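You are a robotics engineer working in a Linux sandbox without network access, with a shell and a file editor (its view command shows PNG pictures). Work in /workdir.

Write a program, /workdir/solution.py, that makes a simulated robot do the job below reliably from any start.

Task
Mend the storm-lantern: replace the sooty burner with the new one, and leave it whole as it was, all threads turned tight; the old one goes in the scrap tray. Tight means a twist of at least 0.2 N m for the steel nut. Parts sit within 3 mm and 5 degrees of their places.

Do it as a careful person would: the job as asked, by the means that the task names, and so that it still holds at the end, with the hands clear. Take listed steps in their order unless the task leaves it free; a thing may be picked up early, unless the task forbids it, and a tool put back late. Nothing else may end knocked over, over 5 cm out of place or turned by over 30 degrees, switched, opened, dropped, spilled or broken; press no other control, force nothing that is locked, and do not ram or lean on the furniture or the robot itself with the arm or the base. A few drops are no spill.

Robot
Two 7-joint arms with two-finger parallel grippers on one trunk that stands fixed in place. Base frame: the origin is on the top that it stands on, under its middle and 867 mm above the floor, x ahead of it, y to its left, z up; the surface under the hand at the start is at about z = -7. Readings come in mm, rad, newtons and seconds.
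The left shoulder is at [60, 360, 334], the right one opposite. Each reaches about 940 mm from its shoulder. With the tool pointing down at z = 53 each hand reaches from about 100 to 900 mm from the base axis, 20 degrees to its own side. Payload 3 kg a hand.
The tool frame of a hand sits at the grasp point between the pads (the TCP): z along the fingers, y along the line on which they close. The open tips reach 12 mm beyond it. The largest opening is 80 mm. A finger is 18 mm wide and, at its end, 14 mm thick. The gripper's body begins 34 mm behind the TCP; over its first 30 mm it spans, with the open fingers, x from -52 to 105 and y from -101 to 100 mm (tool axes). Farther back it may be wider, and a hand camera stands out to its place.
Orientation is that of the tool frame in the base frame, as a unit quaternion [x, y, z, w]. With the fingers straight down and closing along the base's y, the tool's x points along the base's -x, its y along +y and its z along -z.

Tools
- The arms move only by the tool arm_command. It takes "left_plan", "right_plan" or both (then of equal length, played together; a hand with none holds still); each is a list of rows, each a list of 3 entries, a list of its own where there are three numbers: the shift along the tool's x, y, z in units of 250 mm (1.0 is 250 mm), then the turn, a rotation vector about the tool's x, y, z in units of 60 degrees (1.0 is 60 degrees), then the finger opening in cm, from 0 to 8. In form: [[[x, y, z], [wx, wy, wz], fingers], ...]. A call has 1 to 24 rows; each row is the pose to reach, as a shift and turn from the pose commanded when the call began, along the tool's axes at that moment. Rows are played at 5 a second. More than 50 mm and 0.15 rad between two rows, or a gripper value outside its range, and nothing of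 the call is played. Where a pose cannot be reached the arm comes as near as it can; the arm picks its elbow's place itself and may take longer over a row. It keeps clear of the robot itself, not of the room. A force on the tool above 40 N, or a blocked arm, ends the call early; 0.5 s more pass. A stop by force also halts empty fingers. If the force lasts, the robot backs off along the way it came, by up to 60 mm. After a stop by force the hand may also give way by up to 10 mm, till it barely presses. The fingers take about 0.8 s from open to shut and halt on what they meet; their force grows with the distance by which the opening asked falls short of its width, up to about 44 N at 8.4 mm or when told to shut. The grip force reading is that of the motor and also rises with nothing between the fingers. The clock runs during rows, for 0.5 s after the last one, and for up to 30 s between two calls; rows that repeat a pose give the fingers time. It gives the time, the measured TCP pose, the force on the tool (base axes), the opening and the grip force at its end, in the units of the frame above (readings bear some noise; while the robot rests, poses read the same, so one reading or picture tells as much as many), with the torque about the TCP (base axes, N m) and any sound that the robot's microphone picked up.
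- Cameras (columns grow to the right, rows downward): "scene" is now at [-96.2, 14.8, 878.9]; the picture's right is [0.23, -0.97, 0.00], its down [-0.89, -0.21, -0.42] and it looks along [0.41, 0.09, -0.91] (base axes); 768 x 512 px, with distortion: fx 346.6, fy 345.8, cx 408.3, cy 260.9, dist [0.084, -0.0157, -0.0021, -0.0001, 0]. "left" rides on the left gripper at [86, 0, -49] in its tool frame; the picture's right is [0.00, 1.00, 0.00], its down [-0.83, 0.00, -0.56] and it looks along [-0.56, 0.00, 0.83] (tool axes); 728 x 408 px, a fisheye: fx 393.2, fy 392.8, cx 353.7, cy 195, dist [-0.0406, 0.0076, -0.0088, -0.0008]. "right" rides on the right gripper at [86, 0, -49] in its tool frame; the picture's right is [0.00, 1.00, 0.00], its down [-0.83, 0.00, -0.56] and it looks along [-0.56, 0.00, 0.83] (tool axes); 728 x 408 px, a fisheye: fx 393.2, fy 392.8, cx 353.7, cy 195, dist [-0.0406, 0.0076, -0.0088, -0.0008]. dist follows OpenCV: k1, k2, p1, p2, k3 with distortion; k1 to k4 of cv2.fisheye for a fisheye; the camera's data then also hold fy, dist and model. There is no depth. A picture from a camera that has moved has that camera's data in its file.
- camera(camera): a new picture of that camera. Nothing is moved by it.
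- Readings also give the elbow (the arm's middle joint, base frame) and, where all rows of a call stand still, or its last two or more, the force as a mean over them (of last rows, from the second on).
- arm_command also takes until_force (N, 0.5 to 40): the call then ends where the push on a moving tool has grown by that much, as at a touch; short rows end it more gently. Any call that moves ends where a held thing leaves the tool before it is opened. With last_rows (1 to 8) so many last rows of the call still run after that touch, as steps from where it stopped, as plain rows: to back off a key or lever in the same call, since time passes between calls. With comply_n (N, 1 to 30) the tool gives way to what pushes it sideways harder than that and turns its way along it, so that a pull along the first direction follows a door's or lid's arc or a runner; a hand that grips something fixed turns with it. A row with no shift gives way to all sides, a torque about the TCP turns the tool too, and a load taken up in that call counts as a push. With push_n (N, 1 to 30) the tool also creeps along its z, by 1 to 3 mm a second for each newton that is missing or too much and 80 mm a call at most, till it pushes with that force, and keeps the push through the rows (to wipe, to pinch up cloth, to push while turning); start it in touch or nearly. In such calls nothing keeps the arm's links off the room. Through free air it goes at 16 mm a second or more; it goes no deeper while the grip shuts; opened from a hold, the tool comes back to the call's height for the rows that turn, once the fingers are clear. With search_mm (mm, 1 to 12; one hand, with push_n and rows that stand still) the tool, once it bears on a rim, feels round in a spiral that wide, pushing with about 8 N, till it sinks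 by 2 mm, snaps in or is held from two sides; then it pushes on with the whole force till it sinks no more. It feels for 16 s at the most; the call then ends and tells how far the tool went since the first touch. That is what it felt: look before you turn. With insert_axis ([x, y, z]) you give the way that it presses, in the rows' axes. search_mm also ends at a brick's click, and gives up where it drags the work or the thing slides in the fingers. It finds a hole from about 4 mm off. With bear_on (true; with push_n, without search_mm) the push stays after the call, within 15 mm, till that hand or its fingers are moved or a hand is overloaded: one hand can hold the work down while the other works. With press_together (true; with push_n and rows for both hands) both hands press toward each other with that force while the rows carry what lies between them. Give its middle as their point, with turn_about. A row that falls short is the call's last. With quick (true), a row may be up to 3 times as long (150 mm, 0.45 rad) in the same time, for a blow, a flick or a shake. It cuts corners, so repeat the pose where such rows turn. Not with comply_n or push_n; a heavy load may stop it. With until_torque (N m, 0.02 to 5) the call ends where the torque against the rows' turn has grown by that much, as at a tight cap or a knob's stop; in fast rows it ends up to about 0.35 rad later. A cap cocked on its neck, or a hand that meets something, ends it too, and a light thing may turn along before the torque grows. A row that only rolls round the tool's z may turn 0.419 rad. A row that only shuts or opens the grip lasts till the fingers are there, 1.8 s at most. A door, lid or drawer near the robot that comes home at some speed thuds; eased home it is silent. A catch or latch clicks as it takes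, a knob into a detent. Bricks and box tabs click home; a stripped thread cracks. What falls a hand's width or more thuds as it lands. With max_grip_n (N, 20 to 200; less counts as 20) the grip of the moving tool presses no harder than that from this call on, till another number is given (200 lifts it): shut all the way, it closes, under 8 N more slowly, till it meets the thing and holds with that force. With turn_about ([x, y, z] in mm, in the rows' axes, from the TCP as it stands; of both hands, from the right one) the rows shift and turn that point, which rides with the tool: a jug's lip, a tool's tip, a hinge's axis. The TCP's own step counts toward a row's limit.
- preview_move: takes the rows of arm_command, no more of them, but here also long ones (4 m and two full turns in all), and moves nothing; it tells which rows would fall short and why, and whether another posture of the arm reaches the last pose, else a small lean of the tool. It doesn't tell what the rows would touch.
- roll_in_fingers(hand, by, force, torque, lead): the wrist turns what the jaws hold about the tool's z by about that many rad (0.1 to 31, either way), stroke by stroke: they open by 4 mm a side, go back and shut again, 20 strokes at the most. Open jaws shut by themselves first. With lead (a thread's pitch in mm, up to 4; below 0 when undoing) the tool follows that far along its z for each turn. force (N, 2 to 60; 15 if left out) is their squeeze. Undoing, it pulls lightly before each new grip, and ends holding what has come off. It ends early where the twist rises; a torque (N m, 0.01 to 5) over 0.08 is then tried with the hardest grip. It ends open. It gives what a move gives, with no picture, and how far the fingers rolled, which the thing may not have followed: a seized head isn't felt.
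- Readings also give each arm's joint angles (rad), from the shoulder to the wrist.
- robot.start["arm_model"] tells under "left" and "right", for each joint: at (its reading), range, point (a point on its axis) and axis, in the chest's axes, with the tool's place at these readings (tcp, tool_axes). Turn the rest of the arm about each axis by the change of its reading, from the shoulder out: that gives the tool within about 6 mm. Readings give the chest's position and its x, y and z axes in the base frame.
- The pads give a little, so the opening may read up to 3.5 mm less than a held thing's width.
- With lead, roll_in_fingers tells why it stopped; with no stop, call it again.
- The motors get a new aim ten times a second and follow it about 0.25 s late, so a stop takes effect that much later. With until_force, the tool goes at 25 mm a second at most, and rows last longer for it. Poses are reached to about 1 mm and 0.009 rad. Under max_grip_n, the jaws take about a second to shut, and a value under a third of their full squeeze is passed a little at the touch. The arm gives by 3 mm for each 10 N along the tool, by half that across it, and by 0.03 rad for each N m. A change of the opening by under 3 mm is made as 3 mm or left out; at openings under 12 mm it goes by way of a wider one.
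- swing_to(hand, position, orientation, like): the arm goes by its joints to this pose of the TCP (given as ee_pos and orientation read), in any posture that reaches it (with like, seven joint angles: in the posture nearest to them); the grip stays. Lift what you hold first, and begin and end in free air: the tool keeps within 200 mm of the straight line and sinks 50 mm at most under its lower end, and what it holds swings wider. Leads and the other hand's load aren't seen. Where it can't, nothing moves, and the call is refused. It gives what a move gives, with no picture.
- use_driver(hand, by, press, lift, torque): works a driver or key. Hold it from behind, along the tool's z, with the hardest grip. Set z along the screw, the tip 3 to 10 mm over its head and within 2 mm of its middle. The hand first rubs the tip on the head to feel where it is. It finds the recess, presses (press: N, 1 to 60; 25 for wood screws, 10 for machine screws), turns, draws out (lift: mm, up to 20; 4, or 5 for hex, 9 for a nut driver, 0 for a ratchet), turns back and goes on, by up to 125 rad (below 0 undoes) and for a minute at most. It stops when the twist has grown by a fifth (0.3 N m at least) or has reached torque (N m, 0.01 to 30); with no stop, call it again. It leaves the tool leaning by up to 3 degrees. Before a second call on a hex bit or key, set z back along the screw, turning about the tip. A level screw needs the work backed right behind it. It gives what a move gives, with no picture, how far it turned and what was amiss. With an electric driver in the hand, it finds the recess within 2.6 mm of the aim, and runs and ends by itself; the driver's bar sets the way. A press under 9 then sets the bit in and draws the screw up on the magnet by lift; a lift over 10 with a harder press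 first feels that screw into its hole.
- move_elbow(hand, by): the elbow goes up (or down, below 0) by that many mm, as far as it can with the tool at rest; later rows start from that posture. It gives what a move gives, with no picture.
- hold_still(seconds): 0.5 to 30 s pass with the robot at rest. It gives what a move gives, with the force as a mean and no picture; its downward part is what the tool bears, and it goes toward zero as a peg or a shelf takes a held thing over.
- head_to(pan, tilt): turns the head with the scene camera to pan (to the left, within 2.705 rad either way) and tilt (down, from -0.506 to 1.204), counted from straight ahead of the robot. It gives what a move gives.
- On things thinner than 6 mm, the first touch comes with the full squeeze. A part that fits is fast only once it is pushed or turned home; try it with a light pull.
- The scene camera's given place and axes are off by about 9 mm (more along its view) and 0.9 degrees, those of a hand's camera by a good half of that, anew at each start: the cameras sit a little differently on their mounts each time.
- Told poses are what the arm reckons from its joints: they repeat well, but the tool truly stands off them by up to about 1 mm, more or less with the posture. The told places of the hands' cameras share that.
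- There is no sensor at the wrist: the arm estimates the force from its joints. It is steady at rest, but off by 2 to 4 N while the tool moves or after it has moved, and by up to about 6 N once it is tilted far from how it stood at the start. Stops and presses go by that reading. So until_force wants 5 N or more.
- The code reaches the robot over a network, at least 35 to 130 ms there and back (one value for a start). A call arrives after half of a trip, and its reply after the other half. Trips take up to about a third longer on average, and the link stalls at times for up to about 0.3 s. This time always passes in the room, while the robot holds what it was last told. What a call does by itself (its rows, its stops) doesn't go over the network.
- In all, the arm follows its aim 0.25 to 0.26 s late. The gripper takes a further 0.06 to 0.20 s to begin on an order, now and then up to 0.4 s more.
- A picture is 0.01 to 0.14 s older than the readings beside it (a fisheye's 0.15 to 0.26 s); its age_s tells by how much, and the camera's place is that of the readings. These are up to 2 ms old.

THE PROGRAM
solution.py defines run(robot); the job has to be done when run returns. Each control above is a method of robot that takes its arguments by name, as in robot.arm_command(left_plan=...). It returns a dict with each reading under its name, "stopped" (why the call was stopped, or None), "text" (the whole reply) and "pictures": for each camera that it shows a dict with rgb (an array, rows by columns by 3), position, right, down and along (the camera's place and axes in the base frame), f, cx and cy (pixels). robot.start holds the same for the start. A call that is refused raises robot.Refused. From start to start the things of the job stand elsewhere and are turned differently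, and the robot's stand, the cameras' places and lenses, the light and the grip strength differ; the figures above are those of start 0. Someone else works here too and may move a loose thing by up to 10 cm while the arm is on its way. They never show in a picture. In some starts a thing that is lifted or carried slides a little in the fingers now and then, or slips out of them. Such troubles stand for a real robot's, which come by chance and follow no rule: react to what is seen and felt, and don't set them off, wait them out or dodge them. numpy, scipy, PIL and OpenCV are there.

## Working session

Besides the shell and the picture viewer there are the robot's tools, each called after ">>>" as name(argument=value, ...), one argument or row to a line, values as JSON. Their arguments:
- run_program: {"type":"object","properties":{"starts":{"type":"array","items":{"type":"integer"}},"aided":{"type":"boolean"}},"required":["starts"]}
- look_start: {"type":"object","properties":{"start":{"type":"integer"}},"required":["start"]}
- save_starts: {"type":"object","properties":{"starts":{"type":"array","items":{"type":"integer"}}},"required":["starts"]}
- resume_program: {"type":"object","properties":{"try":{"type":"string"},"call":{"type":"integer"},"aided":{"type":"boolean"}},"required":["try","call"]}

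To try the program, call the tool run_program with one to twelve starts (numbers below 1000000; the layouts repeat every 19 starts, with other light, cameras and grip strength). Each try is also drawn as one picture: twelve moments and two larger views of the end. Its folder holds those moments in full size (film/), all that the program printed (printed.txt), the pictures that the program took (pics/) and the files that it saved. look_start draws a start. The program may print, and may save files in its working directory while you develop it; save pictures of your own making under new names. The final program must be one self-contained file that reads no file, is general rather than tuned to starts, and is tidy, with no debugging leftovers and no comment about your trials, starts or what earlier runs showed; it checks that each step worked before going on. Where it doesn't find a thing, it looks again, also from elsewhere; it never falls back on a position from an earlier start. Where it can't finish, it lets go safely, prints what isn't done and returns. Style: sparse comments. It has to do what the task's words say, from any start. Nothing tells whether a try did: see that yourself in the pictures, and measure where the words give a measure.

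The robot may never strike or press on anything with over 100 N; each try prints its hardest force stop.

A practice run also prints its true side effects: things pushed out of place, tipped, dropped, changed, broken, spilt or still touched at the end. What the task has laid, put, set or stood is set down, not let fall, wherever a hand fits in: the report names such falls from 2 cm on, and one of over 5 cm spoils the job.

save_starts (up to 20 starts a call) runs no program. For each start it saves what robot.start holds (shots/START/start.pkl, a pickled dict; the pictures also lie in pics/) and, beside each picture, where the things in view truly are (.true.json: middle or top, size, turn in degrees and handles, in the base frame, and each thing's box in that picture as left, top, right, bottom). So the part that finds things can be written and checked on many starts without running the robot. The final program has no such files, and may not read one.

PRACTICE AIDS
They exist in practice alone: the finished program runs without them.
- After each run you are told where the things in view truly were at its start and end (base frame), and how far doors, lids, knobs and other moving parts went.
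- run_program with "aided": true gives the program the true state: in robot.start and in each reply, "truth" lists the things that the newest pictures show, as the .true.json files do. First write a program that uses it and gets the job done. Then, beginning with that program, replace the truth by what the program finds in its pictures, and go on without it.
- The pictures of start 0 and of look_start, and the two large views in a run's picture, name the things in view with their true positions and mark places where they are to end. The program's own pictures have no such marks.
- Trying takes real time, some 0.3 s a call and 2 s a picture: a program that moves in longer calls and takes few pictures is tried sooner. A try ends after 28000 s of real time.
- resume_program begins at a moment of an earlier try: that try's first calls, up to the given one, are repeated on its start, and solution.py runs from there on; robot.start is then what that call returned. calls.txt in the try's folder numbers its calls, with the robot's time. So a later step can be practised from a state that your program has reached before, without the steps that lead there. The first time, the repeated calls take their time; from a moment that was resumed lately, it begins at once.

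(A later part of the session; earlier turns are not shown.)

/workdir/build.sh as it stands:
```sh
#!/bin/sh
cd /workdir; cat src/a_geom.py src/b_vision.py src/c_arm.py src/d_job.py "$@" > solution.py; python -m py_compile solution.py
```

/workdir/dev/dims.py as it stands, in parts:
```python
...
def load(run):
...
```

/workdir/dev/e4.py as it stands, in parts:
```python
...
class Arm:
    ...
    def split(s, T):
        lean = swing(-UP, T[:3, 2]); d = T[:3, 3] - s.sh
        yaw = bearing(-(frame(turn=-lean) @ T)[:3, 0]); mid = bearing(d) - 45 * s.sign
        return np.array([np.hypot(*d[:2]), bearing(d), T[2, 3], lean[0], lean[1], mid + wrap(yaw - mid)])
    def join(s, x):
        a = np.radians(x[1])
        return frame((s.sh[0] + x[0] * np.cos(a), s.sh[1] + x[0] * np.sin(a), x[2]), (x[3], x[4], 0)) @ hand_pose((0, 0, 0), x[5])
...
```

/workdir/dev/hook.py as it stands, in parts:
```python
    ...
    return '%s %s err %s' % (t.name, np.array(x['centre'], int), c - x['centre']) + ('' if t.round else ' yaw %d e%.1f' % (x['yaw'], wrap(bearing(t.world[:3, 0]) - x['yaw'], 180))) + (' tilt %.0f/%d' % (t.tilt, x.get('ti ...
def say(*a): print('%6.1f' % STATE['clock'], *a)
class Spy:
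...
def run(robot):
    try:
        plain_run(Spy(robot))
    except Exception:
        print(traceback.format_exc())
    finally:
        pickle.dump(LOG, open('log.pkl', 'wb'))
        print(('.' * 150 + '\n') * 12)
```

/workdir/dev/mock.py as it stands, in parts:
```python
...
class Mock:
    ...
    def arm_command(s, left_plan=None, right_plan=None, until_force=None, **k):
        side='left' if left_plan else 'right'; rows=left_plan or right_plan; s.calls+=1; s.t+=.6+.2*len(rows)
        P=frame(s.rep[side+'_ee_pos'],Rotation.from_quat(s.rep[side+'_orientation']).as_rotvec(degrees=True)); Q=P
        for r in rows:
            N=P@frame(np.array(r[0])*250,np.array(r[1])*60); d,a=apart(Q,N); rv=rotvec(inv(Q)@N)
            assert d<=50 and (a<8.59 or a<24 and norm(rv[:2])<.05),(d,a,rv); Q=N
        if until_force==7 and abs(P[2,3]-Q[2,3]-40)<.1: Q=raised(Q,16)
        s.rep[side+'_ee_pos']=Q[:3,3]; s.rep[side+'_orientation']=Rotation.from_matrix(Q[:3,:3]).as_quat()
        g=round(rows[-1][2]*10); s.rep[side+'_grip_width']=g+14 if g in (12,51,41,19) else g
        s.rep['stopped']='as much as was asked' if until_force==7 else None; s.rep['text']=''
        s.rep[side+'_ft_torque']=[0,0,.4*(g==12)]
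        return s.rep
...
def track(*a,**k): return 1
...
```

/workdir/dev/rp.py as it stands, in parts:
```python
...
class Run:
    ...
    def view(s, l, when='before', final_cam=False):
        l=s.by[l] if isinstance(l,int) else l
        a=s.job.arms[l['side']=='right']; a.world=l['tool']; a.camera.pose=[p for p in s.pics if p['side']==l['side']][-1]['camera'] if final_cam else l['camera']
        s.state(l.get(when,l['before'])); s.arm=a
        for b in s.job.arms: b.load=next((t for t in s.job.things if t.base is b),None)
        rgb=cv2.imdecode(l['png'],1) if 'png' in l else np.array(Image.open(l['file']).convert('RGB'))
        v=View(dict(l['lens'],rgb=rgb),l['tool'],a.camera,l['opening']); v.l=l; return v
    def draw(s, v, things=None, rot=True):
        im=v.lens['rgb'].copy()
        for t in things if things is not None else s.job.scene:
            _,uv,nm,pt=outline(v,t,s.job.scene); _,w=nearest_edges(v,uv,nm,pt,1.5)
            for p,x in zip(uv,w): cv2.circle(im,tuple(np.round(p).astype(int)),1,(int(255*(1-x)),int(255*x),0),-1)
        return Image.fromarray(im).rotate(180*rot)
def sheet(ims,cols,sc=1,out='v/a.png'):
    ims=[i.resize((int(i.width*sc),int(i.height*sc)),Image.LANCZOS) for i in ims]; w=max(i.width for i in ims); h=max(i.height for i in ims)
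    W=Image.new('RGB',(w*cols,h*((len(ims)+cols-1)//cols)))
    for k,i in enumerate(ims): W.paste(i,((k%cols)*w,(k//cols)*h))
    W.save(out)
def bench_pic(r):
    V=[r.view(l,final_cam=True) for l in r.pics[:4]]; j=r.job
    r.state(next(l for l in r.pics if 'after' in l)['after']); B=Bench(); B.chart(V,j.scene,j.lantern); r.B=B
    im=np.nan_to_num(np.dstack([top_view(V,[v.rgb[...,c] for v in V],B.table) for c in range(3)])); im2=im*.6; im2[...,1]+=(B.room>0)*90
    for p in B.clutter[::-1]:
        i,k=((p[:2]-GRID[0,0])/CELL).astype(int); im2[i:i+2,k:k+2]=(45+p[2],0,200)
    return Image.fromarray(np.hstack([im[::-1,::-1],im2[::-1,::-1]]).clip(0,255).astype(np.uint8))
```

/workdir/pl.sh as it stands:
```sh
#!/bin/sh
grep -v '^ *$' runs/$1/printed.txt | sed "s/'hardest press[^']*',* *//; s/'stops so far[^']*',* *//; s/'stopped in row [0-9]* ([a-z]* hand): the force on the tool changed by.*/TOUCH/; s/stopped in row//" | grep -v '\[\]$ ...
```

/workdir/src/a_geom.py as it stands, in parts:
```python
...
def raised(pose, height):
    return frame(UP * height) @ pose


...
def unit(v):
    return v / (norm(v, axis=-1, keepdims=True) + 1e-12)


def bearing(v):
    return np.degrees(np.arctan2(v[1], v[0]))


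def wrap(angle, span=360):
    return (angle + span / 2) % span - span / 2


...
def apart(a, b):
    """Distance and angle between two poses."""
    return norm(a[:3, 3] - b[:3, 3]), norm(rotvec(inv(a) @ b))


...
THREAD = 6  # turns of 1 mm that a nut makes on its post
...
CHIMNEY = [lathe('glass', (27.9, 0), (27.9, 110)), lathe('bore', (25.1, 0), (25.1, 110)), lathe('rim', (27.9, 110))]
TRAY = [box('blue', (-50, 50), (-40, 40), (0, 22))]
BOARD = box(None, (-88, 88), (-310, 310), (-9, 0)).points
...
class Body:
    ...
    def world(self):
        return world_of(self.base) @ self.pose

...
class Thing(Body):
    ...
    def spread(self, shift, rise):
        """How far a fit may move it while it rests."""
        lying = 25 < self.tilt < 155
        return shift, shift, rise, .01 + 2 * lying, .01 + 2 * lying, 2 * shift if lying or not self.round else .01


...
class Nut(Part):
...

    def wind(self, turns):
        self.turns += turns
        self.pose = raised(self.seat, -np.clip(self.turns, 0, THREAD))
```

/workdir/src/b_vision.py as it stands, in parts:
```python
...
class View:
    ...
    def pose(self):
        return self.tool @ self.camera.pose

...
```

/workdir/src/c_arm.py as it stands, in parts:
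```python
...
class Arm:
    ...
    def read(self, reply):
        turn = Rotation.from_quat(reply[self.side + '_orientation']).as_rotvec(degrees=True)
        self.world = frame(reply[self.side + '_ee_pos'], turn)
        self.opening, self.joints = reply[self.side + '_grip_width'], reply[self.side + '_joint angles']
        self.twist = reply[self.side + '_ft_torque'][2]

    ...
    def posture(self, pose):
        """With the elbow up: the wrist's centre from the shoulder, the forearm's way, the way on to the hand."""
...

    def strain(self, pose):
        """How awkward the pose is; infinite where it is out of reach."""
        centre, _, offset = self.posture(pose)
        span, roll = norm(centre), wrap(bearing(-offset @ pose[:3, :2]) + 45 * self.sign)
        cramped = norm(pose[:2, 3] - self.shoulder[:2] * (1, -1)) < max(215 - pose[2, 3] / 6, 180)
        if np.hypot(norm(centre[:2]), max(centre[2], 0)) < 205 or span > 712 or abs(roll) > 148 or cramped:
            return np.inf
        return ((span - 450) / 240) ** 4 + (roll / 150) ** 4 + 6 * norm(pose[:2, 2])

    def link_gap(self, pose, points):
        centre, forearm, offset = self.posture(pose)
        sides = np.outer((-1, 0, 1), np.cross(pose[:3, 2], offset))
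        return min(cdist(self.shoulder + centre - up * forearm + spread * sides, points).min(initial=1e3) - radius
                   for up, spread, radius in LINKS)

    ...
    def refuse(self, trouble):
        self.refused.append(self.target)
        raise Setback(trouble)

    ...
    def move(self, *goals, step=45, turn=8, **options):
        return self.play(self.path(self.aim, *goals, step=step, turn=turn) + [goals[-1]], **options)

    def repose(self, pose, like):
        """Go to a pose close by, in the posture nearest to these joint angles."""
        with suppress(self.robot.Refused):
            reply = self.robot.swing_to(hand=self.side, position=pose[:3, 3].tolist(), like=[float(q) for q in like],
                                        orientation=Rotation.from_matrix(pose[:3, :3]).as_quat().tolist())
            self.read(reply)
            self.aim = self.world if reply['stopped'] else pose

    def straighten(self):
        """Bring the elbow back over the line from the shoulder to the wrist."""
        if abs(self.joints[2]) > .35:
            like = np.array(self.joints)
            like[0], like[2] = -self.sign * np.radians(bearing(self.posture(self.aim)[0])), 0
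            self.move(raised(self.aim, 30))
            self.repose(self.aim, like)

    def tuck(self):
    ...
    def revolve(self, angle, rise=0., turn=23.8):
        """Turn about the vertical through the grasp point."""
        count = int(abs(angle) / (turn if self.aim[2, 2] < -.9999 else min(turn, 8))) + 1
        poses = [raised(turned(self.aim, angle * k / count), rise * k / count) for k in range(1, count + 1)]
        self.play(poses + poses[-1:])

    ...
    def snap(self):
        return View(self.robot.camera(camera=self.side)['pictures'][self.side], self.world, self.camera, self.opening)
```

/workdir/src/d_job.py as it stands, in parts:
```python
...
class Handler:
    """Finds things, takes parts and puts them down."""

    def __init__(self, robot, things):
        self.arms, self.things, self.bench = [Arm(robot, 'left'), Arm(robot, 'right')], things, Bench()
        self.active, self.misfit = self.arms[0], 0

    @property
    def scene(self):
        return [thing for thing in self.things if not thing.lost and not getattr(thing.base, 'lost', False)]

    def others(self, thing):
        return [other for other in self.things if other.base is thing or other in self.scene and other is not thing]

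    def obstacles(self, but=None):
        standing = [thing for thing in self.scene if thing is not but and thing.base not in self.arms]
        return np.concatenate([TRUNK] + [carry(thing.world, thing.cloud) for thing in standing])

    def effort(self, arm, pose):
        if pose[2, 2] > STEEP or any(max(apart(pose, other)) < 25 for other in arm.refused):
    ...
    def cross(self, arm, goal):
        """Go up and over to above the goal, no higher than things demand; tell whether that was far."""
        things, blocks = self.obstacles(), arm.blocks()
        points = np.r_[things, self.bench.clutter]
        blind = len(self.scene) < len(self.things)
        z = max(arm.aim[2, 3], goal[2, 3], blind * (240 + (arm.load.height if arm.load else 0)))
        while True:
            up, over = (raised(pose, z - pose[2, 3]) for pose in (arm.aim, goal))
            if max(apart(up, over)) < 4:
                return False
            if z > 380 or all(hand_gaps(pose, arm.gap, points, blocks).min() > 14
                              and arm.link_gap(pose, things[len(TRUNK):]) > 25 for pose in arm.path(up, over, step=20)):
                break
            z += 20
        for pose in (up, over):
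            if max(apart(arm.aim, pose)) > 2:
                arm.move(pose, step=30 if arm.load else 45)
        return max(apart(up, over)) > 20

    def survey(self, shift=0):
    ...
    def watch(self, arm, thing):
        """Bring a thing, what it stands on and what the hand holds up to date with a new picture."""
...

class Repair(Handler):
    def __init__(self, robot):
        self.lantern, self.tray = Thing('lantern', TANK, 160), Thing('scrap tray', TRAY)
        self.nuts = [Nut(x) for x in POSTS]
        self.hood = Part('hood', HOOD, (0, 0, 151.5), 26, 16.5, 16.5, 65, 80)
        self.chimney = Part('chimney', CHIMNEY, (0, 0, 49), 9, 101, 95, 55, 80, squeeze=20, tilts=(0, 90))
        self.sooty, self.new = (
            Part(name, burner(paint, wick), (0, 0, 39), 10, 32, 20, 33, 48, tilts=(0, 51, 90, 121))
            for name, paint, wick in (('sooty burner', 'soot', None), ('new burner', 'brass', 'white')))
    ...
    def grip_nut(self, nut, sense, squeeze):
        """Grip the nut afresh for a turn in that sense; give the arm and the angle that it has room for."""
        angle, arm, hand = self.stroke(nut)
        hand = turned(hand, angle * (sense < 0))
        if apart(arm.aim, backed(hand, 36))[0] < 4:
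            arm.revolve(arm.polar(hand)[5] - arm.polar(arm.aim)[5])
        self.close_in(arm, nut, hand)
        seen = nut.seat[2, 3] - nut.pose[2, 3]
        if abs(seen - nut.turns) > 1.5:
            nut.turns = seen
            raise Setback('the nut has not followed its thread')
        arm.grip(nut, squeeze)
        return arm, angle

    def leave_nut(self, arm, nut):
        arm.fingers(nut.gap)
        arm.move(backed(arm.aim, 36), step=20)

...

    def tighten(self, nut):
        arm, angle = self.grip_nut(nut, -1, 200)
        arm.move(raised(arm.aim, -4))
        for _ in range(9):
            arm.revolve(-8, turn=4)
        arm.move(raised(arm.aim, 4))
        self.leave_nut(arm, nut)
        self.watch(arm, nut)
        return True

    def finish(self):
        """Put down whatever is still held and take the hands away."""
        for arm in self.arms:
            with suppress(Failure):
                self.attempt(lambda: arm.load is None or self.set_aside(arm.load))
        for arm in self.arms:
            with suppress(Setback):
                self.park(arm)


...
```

```bash
cd /workdir; for s in 11 15 4 27 2; do echo == $s; python - $s <<'E'
import sys,re
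L=[l for l in open(f'runs/015_start{sys.argv[1]}/printed.txt') if ' T ' in l]
for p in '04':
    R=[l for l in L if 'press '+p in l]
    g=lambda pat:' '.join('%5s'%re.search(pat,l)[1] for l in R)
    print('press',p,'gf',re.search(r'gf (\S+)',R[0])[1]); print(' nut ',g(r'nut (\S+)')); print(' seen',g(r'seen (\S+)')); print(' tz  ',g(r'tz (\S+)')); print(' hold',g(r'tz \S+ (\S+)')); print(' lag ',g(r'lag (\S+)'))
    if p=='4': print(' fz  ',g(r' (\S+)\] gf'))
print([l.split()[-1] for l in L if 'end' in l])
E
done; ./pl.sh 015_start16 170 | head -20
```

```text
== 11
press 0 gf 37.1
 nut     32    24    16     8     0    -7   -12   -12   -12   -14   -17   -18
 seen   0.0   0.0   0.1   0.1   0.0   0.1   0.1   0.1   0.5   3.0   5.8  13.4
 tz    0.13  0.14  0.06  0.17  0.25  0.29  0.36  0.27  0.29  0.29  0.51  0.23
 hold  0.14  0.13  0.05  0.15   0.2  0.18  0.23  0.21  0.22  0.28   0.2   0.2
 lag  -0.19 -0.11  0.14  0.07  0.37  0.40  0.37  0.23  0.17  0.05  0.88  0.25
press 4 gf 37.1
 nut     33    25    17     9     0    -8   -15   -18   -18   -19   -19   -20
 seen   0.0   0.2   0.1   0.0   0.1   0.2   0.2   0.3   0.3   0.2   0.5   0.5
 tz    0.25  0.29   0.2  0.18  0.22   0.5  0.68  0.52   0.4  0.21  0.46  0.53
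 hold  0.25  0.29  0.19  0.14  0.19  0.34  0.45  0.36  0.36  0.17   0.3  0.37
 lag  -0.05  0.23  0.19  0.26  0.31  0.39  0.94  0.76  0.28  0.36  0.67  0.54
 fz    12.1  11.4  11.7  11.5   9.8  10.9  10.7  10.2   9.9   9.5   9.6   9.5
['-17', '-21']
== 15
press 0 gf 42.2
 nut     32    24    16     9     1    -7   -14   -15   -15   -15   -19   -20
 seen   0.0   0.1   0.2   0.1   0.1   0.2   0.2   0.4   0.3   0.7   0.8   0.8
 tz   -0.03 -0.01 -0.11   0.0  0.13  0.26  0.38  0.17  0.06   0.3  0.36  0.28
 hold -0.05 -0.03 -0.11   0.0  0.05   0.1  0.18  0.11  0.03  0.19   0.1   0.1
 lag   0.05  0.01 -0.03  0.18  0.23  0.64  0.70  0.32  0.20  0.66  0.61  0.48
press 4 gf 42.2
 nut     32    24    16     8     0    -7   -13   -13   -14   -14   -20   -21
 seen   0.0   0.1   0.0   0.0   0.1   0.2   0.4   0.5   0.5   0.7   0.8   1.0
 tz   -0.09  0.06 -0.01 -0.04  0.12  0.28  0.28  0.24  0.13  0.34  0.23  0.16
 hold -0.08  0.07   0.0 -0.07  0.03  0.14  0.14  0.12  0.09  0.15 -0.01  0.02
 lag   0.04  0.23 -0.04  0.29  0.50  0.80  0.71  0.59  0.27  0.74  0.69  0.67
 fz    10.9  10.5  10.4   9.3   8.6   9.4   7.9   8.0   8.6   8.2   7.2   8.4
['-21', '-21']
== 4
press 0 gf 41.2
 nut     32    25    17     9     1    -7   -13   -18   -19   -19   -19   -20
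 seen   0.0   0.1   0.3   0.3   0.3   0.3   0.6   0.7   1.4   1.5   1.6   1.6
 tz    0.08  0.08  0.16  0.13  0.23  0.32  0.47  0.59  0.49  0.38  0.23  0.64
 hold  0.07  0.06  0.14  0.13  0.16  0.19  0.23  0.34  0.37  0.29  0.18  0.35
 lag  -0.08  0.14  0.14  0.06  0.20  0.51  0.80  0.83  0.29  0.47  0.17  0.94
press 4 gf 41.3
 nut     33    25    16     9     1    -7   -15   -21   -22   -22   -22   -22
 seen   0.0   0.1   0.2   0.1   0.1   0.2   0.2   0.1   0.2   0.3   0.3   0.6
 tz     0.1  0.07  0.18  0.22   0.3  0.34  0.52  0.56  0.37  0.26  0.27  0.41
 hold  0.11  0.06  0.19   0.2  0.25  0.21  0.35  0.31  0.24  0.19  0.17  0.16
 lag   0.02  0.37 -0.09  0.24  0.45  0.80  1.00  0.99  0.79  0.46  0.30  0.97
 fz     9.5  10.3  11.0  10.5   9.1   8.9   9.7  10.2   8.5   9.8   9.1   8.3
['-21', '-23']
== 27
press 0 gf 44.0
 nut     32    24    17    10     3    -3   -10   -16   -17   -17
 seen   0.0   0.1   0.2   0.2   0.0   0.1   0.0   0.0   7.8  14.4
 tz     0.1  0.11  0.09  0.02  0.08  0.14  0.26  0.35  0.07  0.21
 hold  0.09  0.09  0.06   0.0  0.06  0.09  0.16  0.18  0.06  0.19
 lag  -0.12  0.08  0.04  0.06  0.10  0.46  0.65  0.62  0.12  0.59
press 4 gf 43.6
 nut     32    25    17     9     4    -2    -8   -13   -19   -20   -20   -21
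 seen   0.0   0.0   0.0   0.1   0.4   0.4   0.7   0.8   1.1   1.3   1.3   1.2
 tz    0.11  0.05  0.07  0.01  0.12   0.1  0.31   0.5  0.51  0.41  0.31  -0.1
 hold  0.11  0.06  0.07  0.01  0.07  0.04  0.16  0.36  0.33  0.25   0.2   0.0
 lag  -0.13  0.15  0.14  0.10  0.15  0.35  0.56  0.73  0.70  0.92  0.22 -0.16
 fz    10.7  10.6  11.3  11.1   9.6  10.8  10.3   9.2  10.8  10.6   8.3   8.9
['-17', '-22']
== 2
press 0 gf 46.8
 nut     33    25    17     9     1    -7   -14   -19   -20   -20
 seen   0.0   0.1   0.1   0.0   0.1   0.1   0.2   3.7   5.7  11.8
 tz    0.03  0.04  0.11  0.11  0.31  0.48  0.63  0.33  0.35  0.21
 hold  0.02  0.03  0.11  0.14  0.29  0.39  0.45  0.31   0.3  0.13
 lag   0.08  0.17 -0.03 -0.12  0.29  0.27  0.80  0.01  0.28  0.55
press 4 gf 47.2
 nut     31    23    15     7    -1    -8   -15   -20   -21   -22   -22   -22
 seen   0.0   0.1   0.0   0.1   0.1   0.2   0.2   0.6   0.6   0.6   0.9   0.8
 tz    0.07  0.06   0.2  0.32   0.1  0.35  0.16  0.52  0.27  0.17  0.04  0.31
 hold  0.08  0.06  0.17   0.3   0.1  0.21  0.03  0.24  0.21  0.07  0.02   0.1
 lag  -0.07  0.11  0.26 -0.00  0.66  0.84  0.71  0.98  0.83  0.63  0.02  0.94
 fz    10.3   9.1  10.4   8.8   7.4   8.5   7.5   8.8   9.8   8.2   8.4   7.7
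['-19', '-24']
 9.0 swing r [0.5 -0.5 -1.2 1.9 -0.4 1.5 0.1] [379 -770 450] 
 21.0 swing l [0.5 -0.5 -1.2 1.9 -0.4 1.5 0.1] [380 769 450] 
 26.1 swing r [-0. -0.5 -0.2 2.1 -0.2 2. -0.2] [343 -479 479] 
 42.4 #24 right [303.6 356.2 389.1] f [0.9, -1.5, -1.2] ['right hand out of reach, approached as far as the arm can: row 21 (row 21: the arm is stretched; short by 19.0']
 42.4 inspect #24 None lantern [293 372 100] err [1.6 0.8 -3.2] yaw -96 e-0.2 s0.30
Trying again: a pose was out of reach
 43.4 #25 right [301.2 357.8 387.9] f [2.0, -0.8, -1.4] ['right hand out of reach, approached as far as the arm can: row 2 (row 2: the arm is stretched; short by 5.0 mm']
 43.4 inspect #25 None lantern [293 372 100] err [1.6 0.8 -3.2] yaw -96 e-0.2 s0.30
Trying again: a pose was out of reach
 44.6 #26 right [299.2 359.2 387.4] f [2.2, -1.5, -0.2] ['right hand out of reach, approached as far as the arm can: row 3 (row 3: the arm is stretched; short by 4.0 mm']
 44.6 inspect #26 None lantern [293 372 100] err [1.6 0.8 -3.2] yaw -96 e-0.2 s0.30
Trying again: a pose was out of reach
 45.9 #27 right [297.3 360.9 387.] f [0.7, -0.8, -1.9] ['right hand out of reach, approached as far as the arm can: row 3 (row 3: the arm is stretched; short by 2.0 mm']
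 45.9 inspect #27 None lantern [293 372 100] err [1.6 0.8 -3.2] yaw -96 e-0.2 s0.30
Trying again: a pose was out of reach
 47.5 #28 right [295.6 363.1 386.6] f [1.2, 0.1, -1.8] ['right hand out of reach, approached as far as the arm can: row 5 (row 5: the arm is stretched; short by 3.0 mm']
 47.5 inspect #28 None lantern [293 372 100] err [1.6 0.8 -3.2] yaw -96 e-0.2 s0.30
Trying again: a pose was out of reach
 48.4 #29 right [295.1 361.5 390.7] f [0.7, -1.2, -1.3] ['right hand out of reach, approached as far as the arm can: row 1 (row 1: the arm is stretched; short by 27.0 m']
 48.4 inspect #29 None lantern [293 372 100] err [1.6 0.8 -3.2] yaw -96 e-0.2 s0.30
```

```bash
cd /workdir; for s in 11 15 4; do echo == $s; ./pl.sh 015_start$s 175 | awk '/DONE.*probe/{n++} n>=2 || /Trying|preview|REFUSED|inspect/' | grep -v 'swing\|DONE\|\.\.\.\.' ; done;  for s in 27 2; do ./pl.sh 015_start$s 175 | grep 'Trying\|preview\|REFUSED\|inspect'; done
```

```text
== 11
 43.3 inspect #28 True lantern [260 55 98] err [5.5 -4.3 8.] yaw -79 e0.6 s0.69
 124.3 inspect #81 True new burner [366 315 12] err [0.9 0.1 0.2] tilt 121/121 s0.62
 130.8 inspect #86 True scrap tray [309 -89 16] err [0.9 -3.1 -2.7] yaw -84 e0.5 s0.69
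 281.5 watch #213 l new burner [366 315 12] err [-0.2 0.1 0.6] tilt 120/121 s0.66
 287.8 grip #218 l [363. 314.5 14.3] off [-0.2 -0.4 0.2] yaw -175 lean 20 w 32.8 gf 27.8 f [-1.6 0.5 2.3] elb 612 new burner [367 315 12] err [-1.2 0.1 0.6] tilt 120/121
 299.8 #221 left [403.1 296.7 105.] f [0.7, -0.4, 0.3] ['left hand out of reach, approached as far as the arm can: row 7 (row 7: joint 4, 6 at its end (1 is at the sho']
Trying again: a pose was out of reach
 306.7 #222 left [404.9 268.2 105.7] f [1.7, 0.0, -0.1] ['left hand out of reach, approached as far as the arm can: row 3 (row 3: joint 4, 6, 7 at its end (1 is at the ']
Trying again: a pose was out of reach
 313.3 #223 left [405.9 267.6 110.3] f [1.2, -1.1, -0.5] ['left hand out of reach, approached as far as the arm can: row 1 (row 1: joint 4, 6, 7 at its end (1 is at the ']
Trying again: a pose was out of reach
 320.0 #224 left [407.4 267.4 114.6] f [1.1, -1.0, -0.2] ['left hand out of reach, approached as far as the arm can: row 1 (row 1: joint 4, 7 at its end (1 is at the sho']
Trying again: a pose was out of reach
 327.2 #225 left [414.6 272.3 115.3] f [1.2, -0.7, -0.8] ['left hand out of reach, approached as far as the arm can: row 1 (row 1: joint 4, 6 at its end (1 is at the sho']
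Trying again: a pose was out of reach
 334.4 #226 left [415.7 271.2 116.2] f [0.9, -0.6, -0.7] ['left hand out of reach, approached as far as the arm can: row 1 (row 1: joint 4, 6 at its end (1 is at the sho']
Trying again: a pose was out of reach
 342.1 #227 left [416.7 270.6 134.6] f [0.3, 0.4, -0.8] ['left hand out of reach, approached as far as the arm can: row 1 (row 1: joint 4, 7 at its end (1 is at the sho']
Trying again: a pose was out of reach
 354.6 watch #233 l new burner [423 387 87] err [-0.2 0. -0.6] tilt 51/52 s0.65 rel [12.5 -0.1 2.2]
 356.0 #234 left [420.1 387.5 50.4] f [0.0, -3.3, 1.0] ['the left forearm leant on something, up to 37 N', ' 4 (left hand): the arm was blocked (forearm on something outside);
Trying again: 4 (left hand): the arm was blocked (forearm on something outside); the commanded pose is now the measured one
 364.0 #235 left [420.5 386.6 84.7] f [-0.4, -2.8, 0.2] ['the left forearm leant on something, up to 15 N']
 372.7 watch #241 l new burner [423 362 87] err [-0.2 -0.1 -0.6] tilt 51/52 s0.66 rel [12.6 -0.1 2.1]
 377.0 #243 left [421. 360.3 14.6] f [1.5, -1.7, 1.6] [TOUCH
 379.5 watch #246 l new burner [423 362 17] err [0.4 -0.1 -0.3] tilt 52/52 s0.68
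 391.7 watch #252 l new burner [423 362 17] err [0. -0.5 -0.6] tilt 52/52 s0.63
 397.9 grip #257 l [420.7 359.7 14.6] off [-0.3 -0.6 0.] yaw 30 lean 32 w 33.5 gf 29.7 f [-0.7 0.7 1.5] elb 586 new burner [423 361 17] err [0. 0.5 -0.6] tilt 52/52
 410.1 watch #264 l scrap tray [310 -90 16] err [-3.3 0.1 -2.2] yaw -84 e0.3 s0.59 | new burner [310 -93 99] err [0.2 0.4 0.5] tilt 1/0 s0.57 rel [-4.5 -0.1 -12.]
 414.4 #266 left [306.9 -90.1 28.6] f [-0.6, 0.9, 2.2] [TOUCH
 416.9 watch #269 l new burner [307 -90 32] err [0.8 -0.2 -0.] s0.49
== 15
 51.7 inspect #31 True lantern [230 151 93] err [3.2 1.2 3.2] yaw -105 e0.4 s0.69
 142.6 inspect #87 True new burner [366 363 7] err [-0.1 1.3 -1.3] tilt 121/121 s0.63
 153.1 inspect #93 True scrap tray [270 -164 11] err [-0.1 -2.8 -2.9] yaw -89 e0.0 s0.74
 345.2 watch #232 l new burner [366 363 7] err [-0.8 0.4 0.1] tilt 121/121 s0.63
 352.6 grip #237 l [362.3 363.5 8.5] off [-0.3 0.1 -0.2] yaw -180 lean 21 w 33.1 gf 25.1 f [-0.6 0.8 2.3] elb 605 new burner [366 363 7] err [-0.8 0.4 0.1] tilt 121/121
 366.6 watch #243 l new burner [397 51 83] err [0.4 0. 0.3] tilt 51/51 s0.58 rel [13.4 -0.1 0.8]
 371.2 #245 left [395.9 48.8 8.9] f [-1.9, 1.5, 4.0] [TOUCH
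 373.9 watch #248 l new burner [397 51 12] err [0.4 0.1 -0.] tilt 52/52 s0.65
 385.9 watch #254 l new burner [397 51 12] err [0.3 0. -0.5] tilt 52/52 s0.73
 393.1 grip #259 l [400.2 57.2 16.8] off [-0.6 0.1 -0.2] yaw 60 lean 52 w 32.9 gf 24.1 f [-0.2 1.3 1.5] elb 557 new burner [397 51 12] err [0.3 0. -0.5] tilt 52/52
 406.1 watch #266 l scrap tray [270 -164 11] err [-2.6 -1.4 -4.3] yaw -89 e-0.0 s0.64 | new burner [269 -167 94] err [0.4 -0.2 -0.5] s0.56 rel [-0.5 -0.1 -0.2]
 410.5 #268 left [267.2 -165.6 35.2] f [0.4, 1.3, 2.2] [TOUCH
Trying again: something lies under the new burner
 420.3 watch #274 l scrap tray [270 -164 11] err [2.2 0.2 -2.4] yaw -89 e-0.1 s0.64 | new burner [266 -166 94] err [0.8 0.3 -1.1] tilt 1/0 s0.59 rel [-0.2 -0. -0.3]
 424.9 #276 left [271.4 -164.4 35.] f [-0.9, 0.7, 1.3] [TOUCH
 427.6 watch #279 l new burner [271 -165 27] err [-0. 0.3 -0.2] s0.76
== 4
 44.7 inspect #30 True lantern [224 190 98] err [-4. 0.7 6.9] yaw -79 e0.3 s0.73
 132.6 inspect #86 True new burner [189 366 28] err [0.6 -0.3 -1.1] s0.58
 139.6 inspect #91 True scrap tray [214 3 16] err [-0.1 -2.3 -1.8] yaw -108 e0.2 s0.65
 322.1 watch #226 l new burner [189 366 28] err [-0. -0.3 0.4] s0.65
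 329.3 grip #231 l [189.5 365.9 24.9] off [0.5 0.2 -0.5] yaw 36 lean 50 w 33.1 gf 24.5 f [-4.2 -2.7 1.7] elb 613 new burner [189 366 28] err [-0. -0.3 0.4]
 341.8 watch #239 l scrap tray [214 4 16] err [0. -0.3 -0.7] yaw -108 e0.0 s0.72 | new burner [215 1 99] err [-0.1 -0.6 1.7] tilt 1/0 s0.71 rel [9.7 0. -8.5]
 346.3 #241 left [213.8 3.8 29.4] f [-1.2, 0.2, 1.8] [TOUCH
 349.0 watch #244 l new burner [214 4 32] err [0.3 -0.7 1.5] s0.83
 42.6 inspect #28 True lantern [276 39 93] err [1.3 1.9 -2.] yaw -91 e0.1 s0.73
 120.0 inspect #76 True new burner [171 290 23] err [-0.7 0.7 0.9] s0.66
 126.9 inspect #81 True scrap tray [331 -131 11] err [-0.3 -1.4 -4.3] yaw -83 e0.0 s0.70
 42.5 inspect #29 True lantern [234 -166 98] err [-1.4 -5. -2.8] yaw -130 e0.4 s0.69
 128.2 inspect #86 True new burner [218 16 28] err [0.2 0.3 -0.9] s0.61
 134.3 inspect #91 True scrap tray [276 -361 16] err [-0.4 -2. -3.3] yaw -88 e-0.1 s0.80
Trying again: something lies under the new burner
```

```bash
cd /workdir; cat > dev/t6.py <<'E'
exec(open('dev/rp.py').read())
np.set_printoptions(precision=2, suppress=True, linewidth=200)
r=Run(sys.argv[1]); want=list(map(int,sys.argv[2:]))
for l in r.log:
    if l['kind']=='call' and l['n'] in want:
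        a=r.job.arms[l['side']=='right']; a.read(l['rep']); c,f,o=a.posture(a.world); ax=a.world[:3,2]
        print(l['n'],a.world[:3,3].round(),'axis',ax,'q',np.array(a.joints),'elb',np.round(l['rep'][l['side']+'_elbow']),'model c',(c+a.shoulder).round(),'span %.0f q6 %.2f'%(norm(c),np.arctan2(f@o,f@ax)),'strain %.1f'%a.strain(a.world))
E
python dev/t6.py 015_start11 221 222 224 227 234 235 243 257; python dev/t6.py 015_start15 245 259;  python dev/t6.py 015_start4 231 241; python dev/t6.py 015_start27 210; grep -n -i 'leant\|blocked' runs/015_start11/calls.txt | head -3 | cut -c1-300; python - <<'E'
exec(open('dev/rp.py').read())
r=Run('015_start11'); sheet([r.draw(r.view(233,'after')),bench_pic(r)],1,1)
E
```

```text
221 [403. 297. 105.] axis [ 0.44 -0.01 -0.9 ] q [-0.65  0.24  1.06  3.03  0.7  -0.57 -3.46] elb [195. 373. 631.] model c [243. 340. 257.] span 200 q6 -0.42 strain inf
222 [405. 268. 106.] axis [ 0.42 -0.16 -0.89] q [-0.94  0.38  1.29  3.03  0.58 -0.57 -3.66] elb [205. 425. 619.] model c [238. 301. 253.] span 204 q6 -0.47 strain inf
224 [407. 267. 115.] axis [ 0.42 -0.16 -0.89] q [-1.03  0.32  1.39  3.03  0.58 -0.51 -3.63] elb [188. 416. 629.] model c [240. 302. 261.] span 203 q6 -0.44 strain inf
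227 [417. 271. 135.] axis [ 0.46 -0.14 -0.88] q [-1.23  0.28  1.61  3.03  0.63 -0.49 -3.65] elb [166. 411. 639.] model c [244. 309. 274.] span 201 q6 -0.42 strain inf
234 [420. 388.  50.] axis [ 0.37  0.66 -0.66] q [-1.54 -1.    2.29  2.85  0.69 -0.14 -1.85] elb [112.  63. 460.] model c [295. 316. 223.] span 264 q6 0.56 strain 4.9
235 [420. 387.  85.] axis [ 0.38  0.66 -0.65] q [-1.41 -0.95  2.15  2.9   0.67 -0.07 -1.89] elb [ 83.  69. 481.] model c [291. 314. 254.] span 249 q6 0.58 strain 5.0
243 [421. 360.  15.] axis [ 0.65  0.38 -0.66] q [-0.23  0.39  0.34  2.78 -2.44  0.94 -0.13] elb [253. 376. 597.] model c [272. 362. 183.] span 260 q6 0.67 strain 4.9
257 [421. 360.  15.] axis [-0.45 -0.26 -0.85] q [ 0.09  0.44 -0.15  2.44  0.42  0.82  0.09] elb [268. 354. 586.] model c [439. 403. 235.] span 395 q6 0.78 strain 3.2
245 [396.  49.   9.] axis [ 0.38  0.65 -0.65] q [ 1.    0.64 -0.02  2.16 -0.89  1.04 -0.37] elb [198. 147. 539.] model c [285. -20. 192.] span 464 q6 0.96 strain 4.5
259 [400.  57.  17.] axis [-0.39 -0.68 -0.62] q [ 0.68  0.56 -0.2   2.31  1.4   1.03  0.31] elb [255. 223. 557.] model c [404. 204. 187.] span 405 q6 0.78 strain 4.9
231 [190. 366.  25.] axis [-0.62 -0.45 -0.64] q [-0.04  0.3  -0.21  2.92  0.46  0.84 -0.11] elb [229. 383. 613.] model c [264. 439. 224.] span 245 q6 0.79 strain 5.2
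241 [214.   4.  29.] axis [-0.69  0.36 -0.63] q [0.91 0.59 0.08 2.17 0.36 1.22 0.23] elb [205. 164. 551.] model c [327. -16. 223.] span 474 q6 1.22 strain 4.7
210 [ 332. -131.   24.] axis [-0.75 -0.09 -0.65] q [ 0.87  0.83 -0.01  1.72  0.73  1.27  0.51] elb [246. 140. 488.] model c [440. -54. 205.] span 577 q6 1.23 strain 4.8
```

View /workdir/v/a.png

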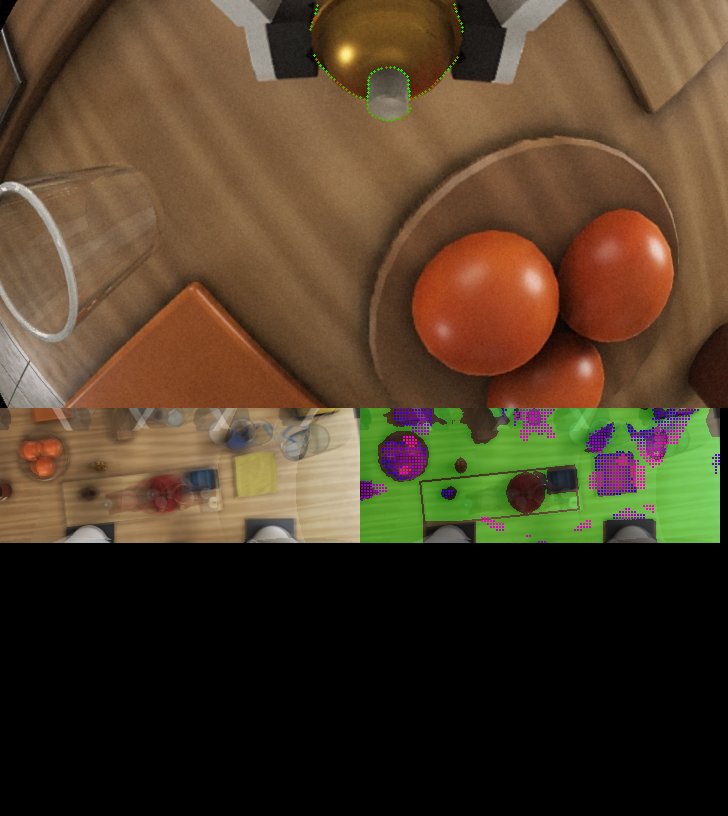

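```bash
cd /workdir; python - <<'E'
s=open('src/c_arm.py').read()
a=s.index("    def strain("); b=s.index("    def link_gap(")
s=s[:a]+'''    def strain(self, pose):
        """How awkward the pose is; infinite where it is out of reach."""
        centre, forearm, offset = self.posture(pose)
        span, roll = norm(centre), wrap(bearing(-offset @ pose[:3, :2]) + 45 * self.sign)
        across = unit(np.array([-centre[1], centre[0], 0]))
        kinked = pose[:3, 2] @ np.cross(across, forearm) < .4 * abs(pose[:3, 2] @ across) - .15
        cramped = norm(pose[:2, 3] - self.shoulder[:2] * (1, -1)) < max(215 - pose[2, 3] / 6, 180)
        folded = np.hypot(norm(centre[:2]), max(centre[2], 0)) < 205
        if kinked or cramped or folded or span > 712 or abs(roll) > 148:
            return np.inf
        return ((span - 450) / 240) ** 4 + (roll / 150) ** 4 + 6 * norm(pose[:2, 2])

'''+s[b:]
s=s.replace('''            self.move(raised(self.aim, 30))
            self.repose(self.aim, like)
''','''            if self.strain(raised(self.aim, 30)) < np.inf:
                self.move(raised(self.aim, 30))
            self.repose(self.aim, like)
        if abs(self.joints[2]) > .9:
            self.refuse('the arm would have to twist')
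''')
open('src/c_arm.py','w').write(s)
s=open('src/d_job.py').read()
s=s.replace('''        z = max(arm.aim[2, 3], goal[2, 3], blind * (240 + (arm.load.height if arm.load else 0)))
        while True:
            up, over = (raised(pose, z - pose[2, 3]) for pose in (arm.aim, goal))
            if max(apart(up, over)) < 4:
                return False
''','''        way = max(apart(raised(arm.aim, (goal - arm.aim)[2, 3]), goal))
        if way < 4:
            return False
        z = max(min(arm.aim[2, 3], goal[2, 3]), blind * (240 + (arm.load.height if arm.load else 0)))
        while True:
            up, over = (raised(pose, max(z - pose[2, 3], 0)) for pose in (arm.aim, goal))
''').replace("        return max(apart(up, over)) > 20\n","        return way > 20\n")
a=s.index("    def tighten("); b=s.index("    def finish(")
s=s[:a]+'''    def tighten(self, nut):
        """Turn in short steps, pressing the lantern onto the table, till the twist has been felt for a while."""
        arm, angle = self.grip_nut(nut, -1, 200)
        arm.move(raised(arm.aim, -4))
        idle, stood, felt = arm.twist, self.lantern.pose, 0
        for _ in range(angle // 8):
            arm.revolve(-8, turn=4)
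            felt += arm.twist - idle > TIGHT
            track([arm.snap()], self.lantern, self.lantern.spread(3, .1), self.scene)
            dragged = apart(stood, self.lantern.pose)[1] > 4
            if dragged or felt > 6:
                break
        arm.move(raised(arm.aim, 4))
        self.leave_nut(arm, nut)
        self.watch(arm, nut)
        return (dragged or felt > 3) and nut.depth_seen > THREAD - 1.5

'''+s[b:]
s=s.replace('''        seen = nut.seat[2, 3] - nut.pose[2, 3]
        if abs(seen - nut.turns) > 1.5:
            nut.turns = seen
''','''        if abs(nut.depth_seen - nut.turns) > 1.5:
            nut.turns = nut.depth_seen
''').replace("depth_seen","sunk")
s=s.replace("class Repair(Handler):","TIGHT = 0.22  # N m\n\n\nclass Repair(Handler):")
open('src/d_job.py','w').write(s)
s=open('src/a_geom.py').read()
s=s.replace("    def wind(self","    @property\n    def sunk(self):\n        return (self.seat - self.pose)[2, 3]\n\n    def wind(self")
s=s.replace("(-50, 50), (-40, 40), (0, 22)","(-49.2, 49.2), (-39.2, 39.2), (0, 21.5)")
open('src/a_geom.py','w').write(s)
s=open('dev/hook.py').read()
s=s.replace("def say(*a):","import builtins\nOUT = open('log.txt', 'w')\ndef print(*a): builtins.print(*a, file=OUT, flush=True)\ndef say(*a):")
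s=s.replace("        print(('.' * 150 + '\\n') * 12)\n","")
open('dev/hook.py','w').write(s)
E
sed -i 's/printed.txt/log.txt/' pl.sh
sed -i "s/s.rep\[side+'_ft_torque'\]=\[0,0,.4\*(g==12)\]/s.rep[side+'_ft_torque']=[0,0,.4*(g==12 and rows[-1][1][2]>.05)]/" dev/mock.py
(timeout 500 python dev/mock.py 15 4 > /tmp/m1 2>&1 &  timeout 500 python dev/mock.py 11 16 > /tmp/m2 2>&1; wait); cat /tmp/m1 /tmp/m2 | cut -c1-500; ./build.sh dev/hook.py
```

```text
15 cpu 45 robot 868 calls 472 pics 115 l+:nut[216  98]x8 l-:nut[396 -48] r+:nut[244 204]x9 r-:nut[276 -24] r+:hood[230 151] r-:hood[ 396 -312] r+:chim[230 151] r-:chim[420  96] r+:soot[230 151] r-:soot[ 396 -144] l+:soot[ 396 -144] l-:soot[ 270 -164] l+:new [364 362] p-21 t121 l-:new [371 361] p49 t51 l+:new [371 361] p-1 t51 l-:new [372 360] p50 r+:new [372 360] r-:new [230 151] r+:chim[420  96] r-:chim[230 151] r+:hood[ 396 -312] r-:hood[230 151] r+:nut[396 -48] r-:nut[216  98] r+:nut[216  98]
4 cpu 39 robot 812 calls 434 pics 106 r+:nut[234 136]x8 r-:nut[372  24] r+:nut[214 244]x8 r-:nut[372 -48] r+:hood[224 190] r-:hood[ 396 -192] r+:chim[224 190] r-:chim[396 288] r+:soot[224 190] r-:soot[214   3] l+:new [189 366] p50 l-:new [420  96] p50 r+:new [420  96] r-:new [224 190] r+:chim[396 288] r-:chim[224 190] r+:hood[ 396 -192] r-:hood[224 190] r+:nut[372  24] r-:nut[234 136] r+:nut[234 136]x8 r+:nut[372 -48] r-:nut[214 244] r+:nut[214 244]x9 r+:nut[234 136]
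11 cpu 39 robot 805 calls 427 pics 106 l+:nut[270   1]x8 l-:nut[ 396 -192] l+:nut[250 109]x8 l-:nut[396 408] l+:hood[260  55] l-:hood[ 300 -360] l+:chim[260  55] l-:chim[420 168] r+:soot[260  55] r-:soot[309 -89] l+:new [363 316] p-21 t121 l-:new [324 407] p49 t51 l+:new [324 397] p51 t51 l-:new [260  55] l+:chim[420 168] l-:chim[260  55] l+:hood[ 300 -360] l-:hood[260  55] l+:nut[ 396 -192] l-:nut[270   1] l+:nut[270   1]x8 l+:nut[396 408] l-:nut[250 109] l+:nut[250 109]x9 l+:nut[270   1]
16 cpu 53 robot 1228 calls 639 pics 126 r+:nut[287 317]x10 r-:nut[396  -0] l+:nut[299 427] p30x6 l+:nut[299 427] p20x8 l+:nut[299 427] p30x4 l-:nut[252   0] p30 r+:hood[293 372] r-:hood[ 396 -144] r+:chim[293 372] r-:chim[444 240] r+:soot[293 372] r-:soot[302 125] l+:new [438 532] l-:new [252 -96] r+:new [252 -96] r-:new [293 372] r+:chim[444 240] r-:chim[293 372] r+:hood[ 396 -144] r-:hood[293 372] r+:nut[396   0] r-:nut[287 317] r+:nut[287 317]x9 r+:nut[252  -0] p-10 r-:nut[299 427] p-10 l+:nu
```

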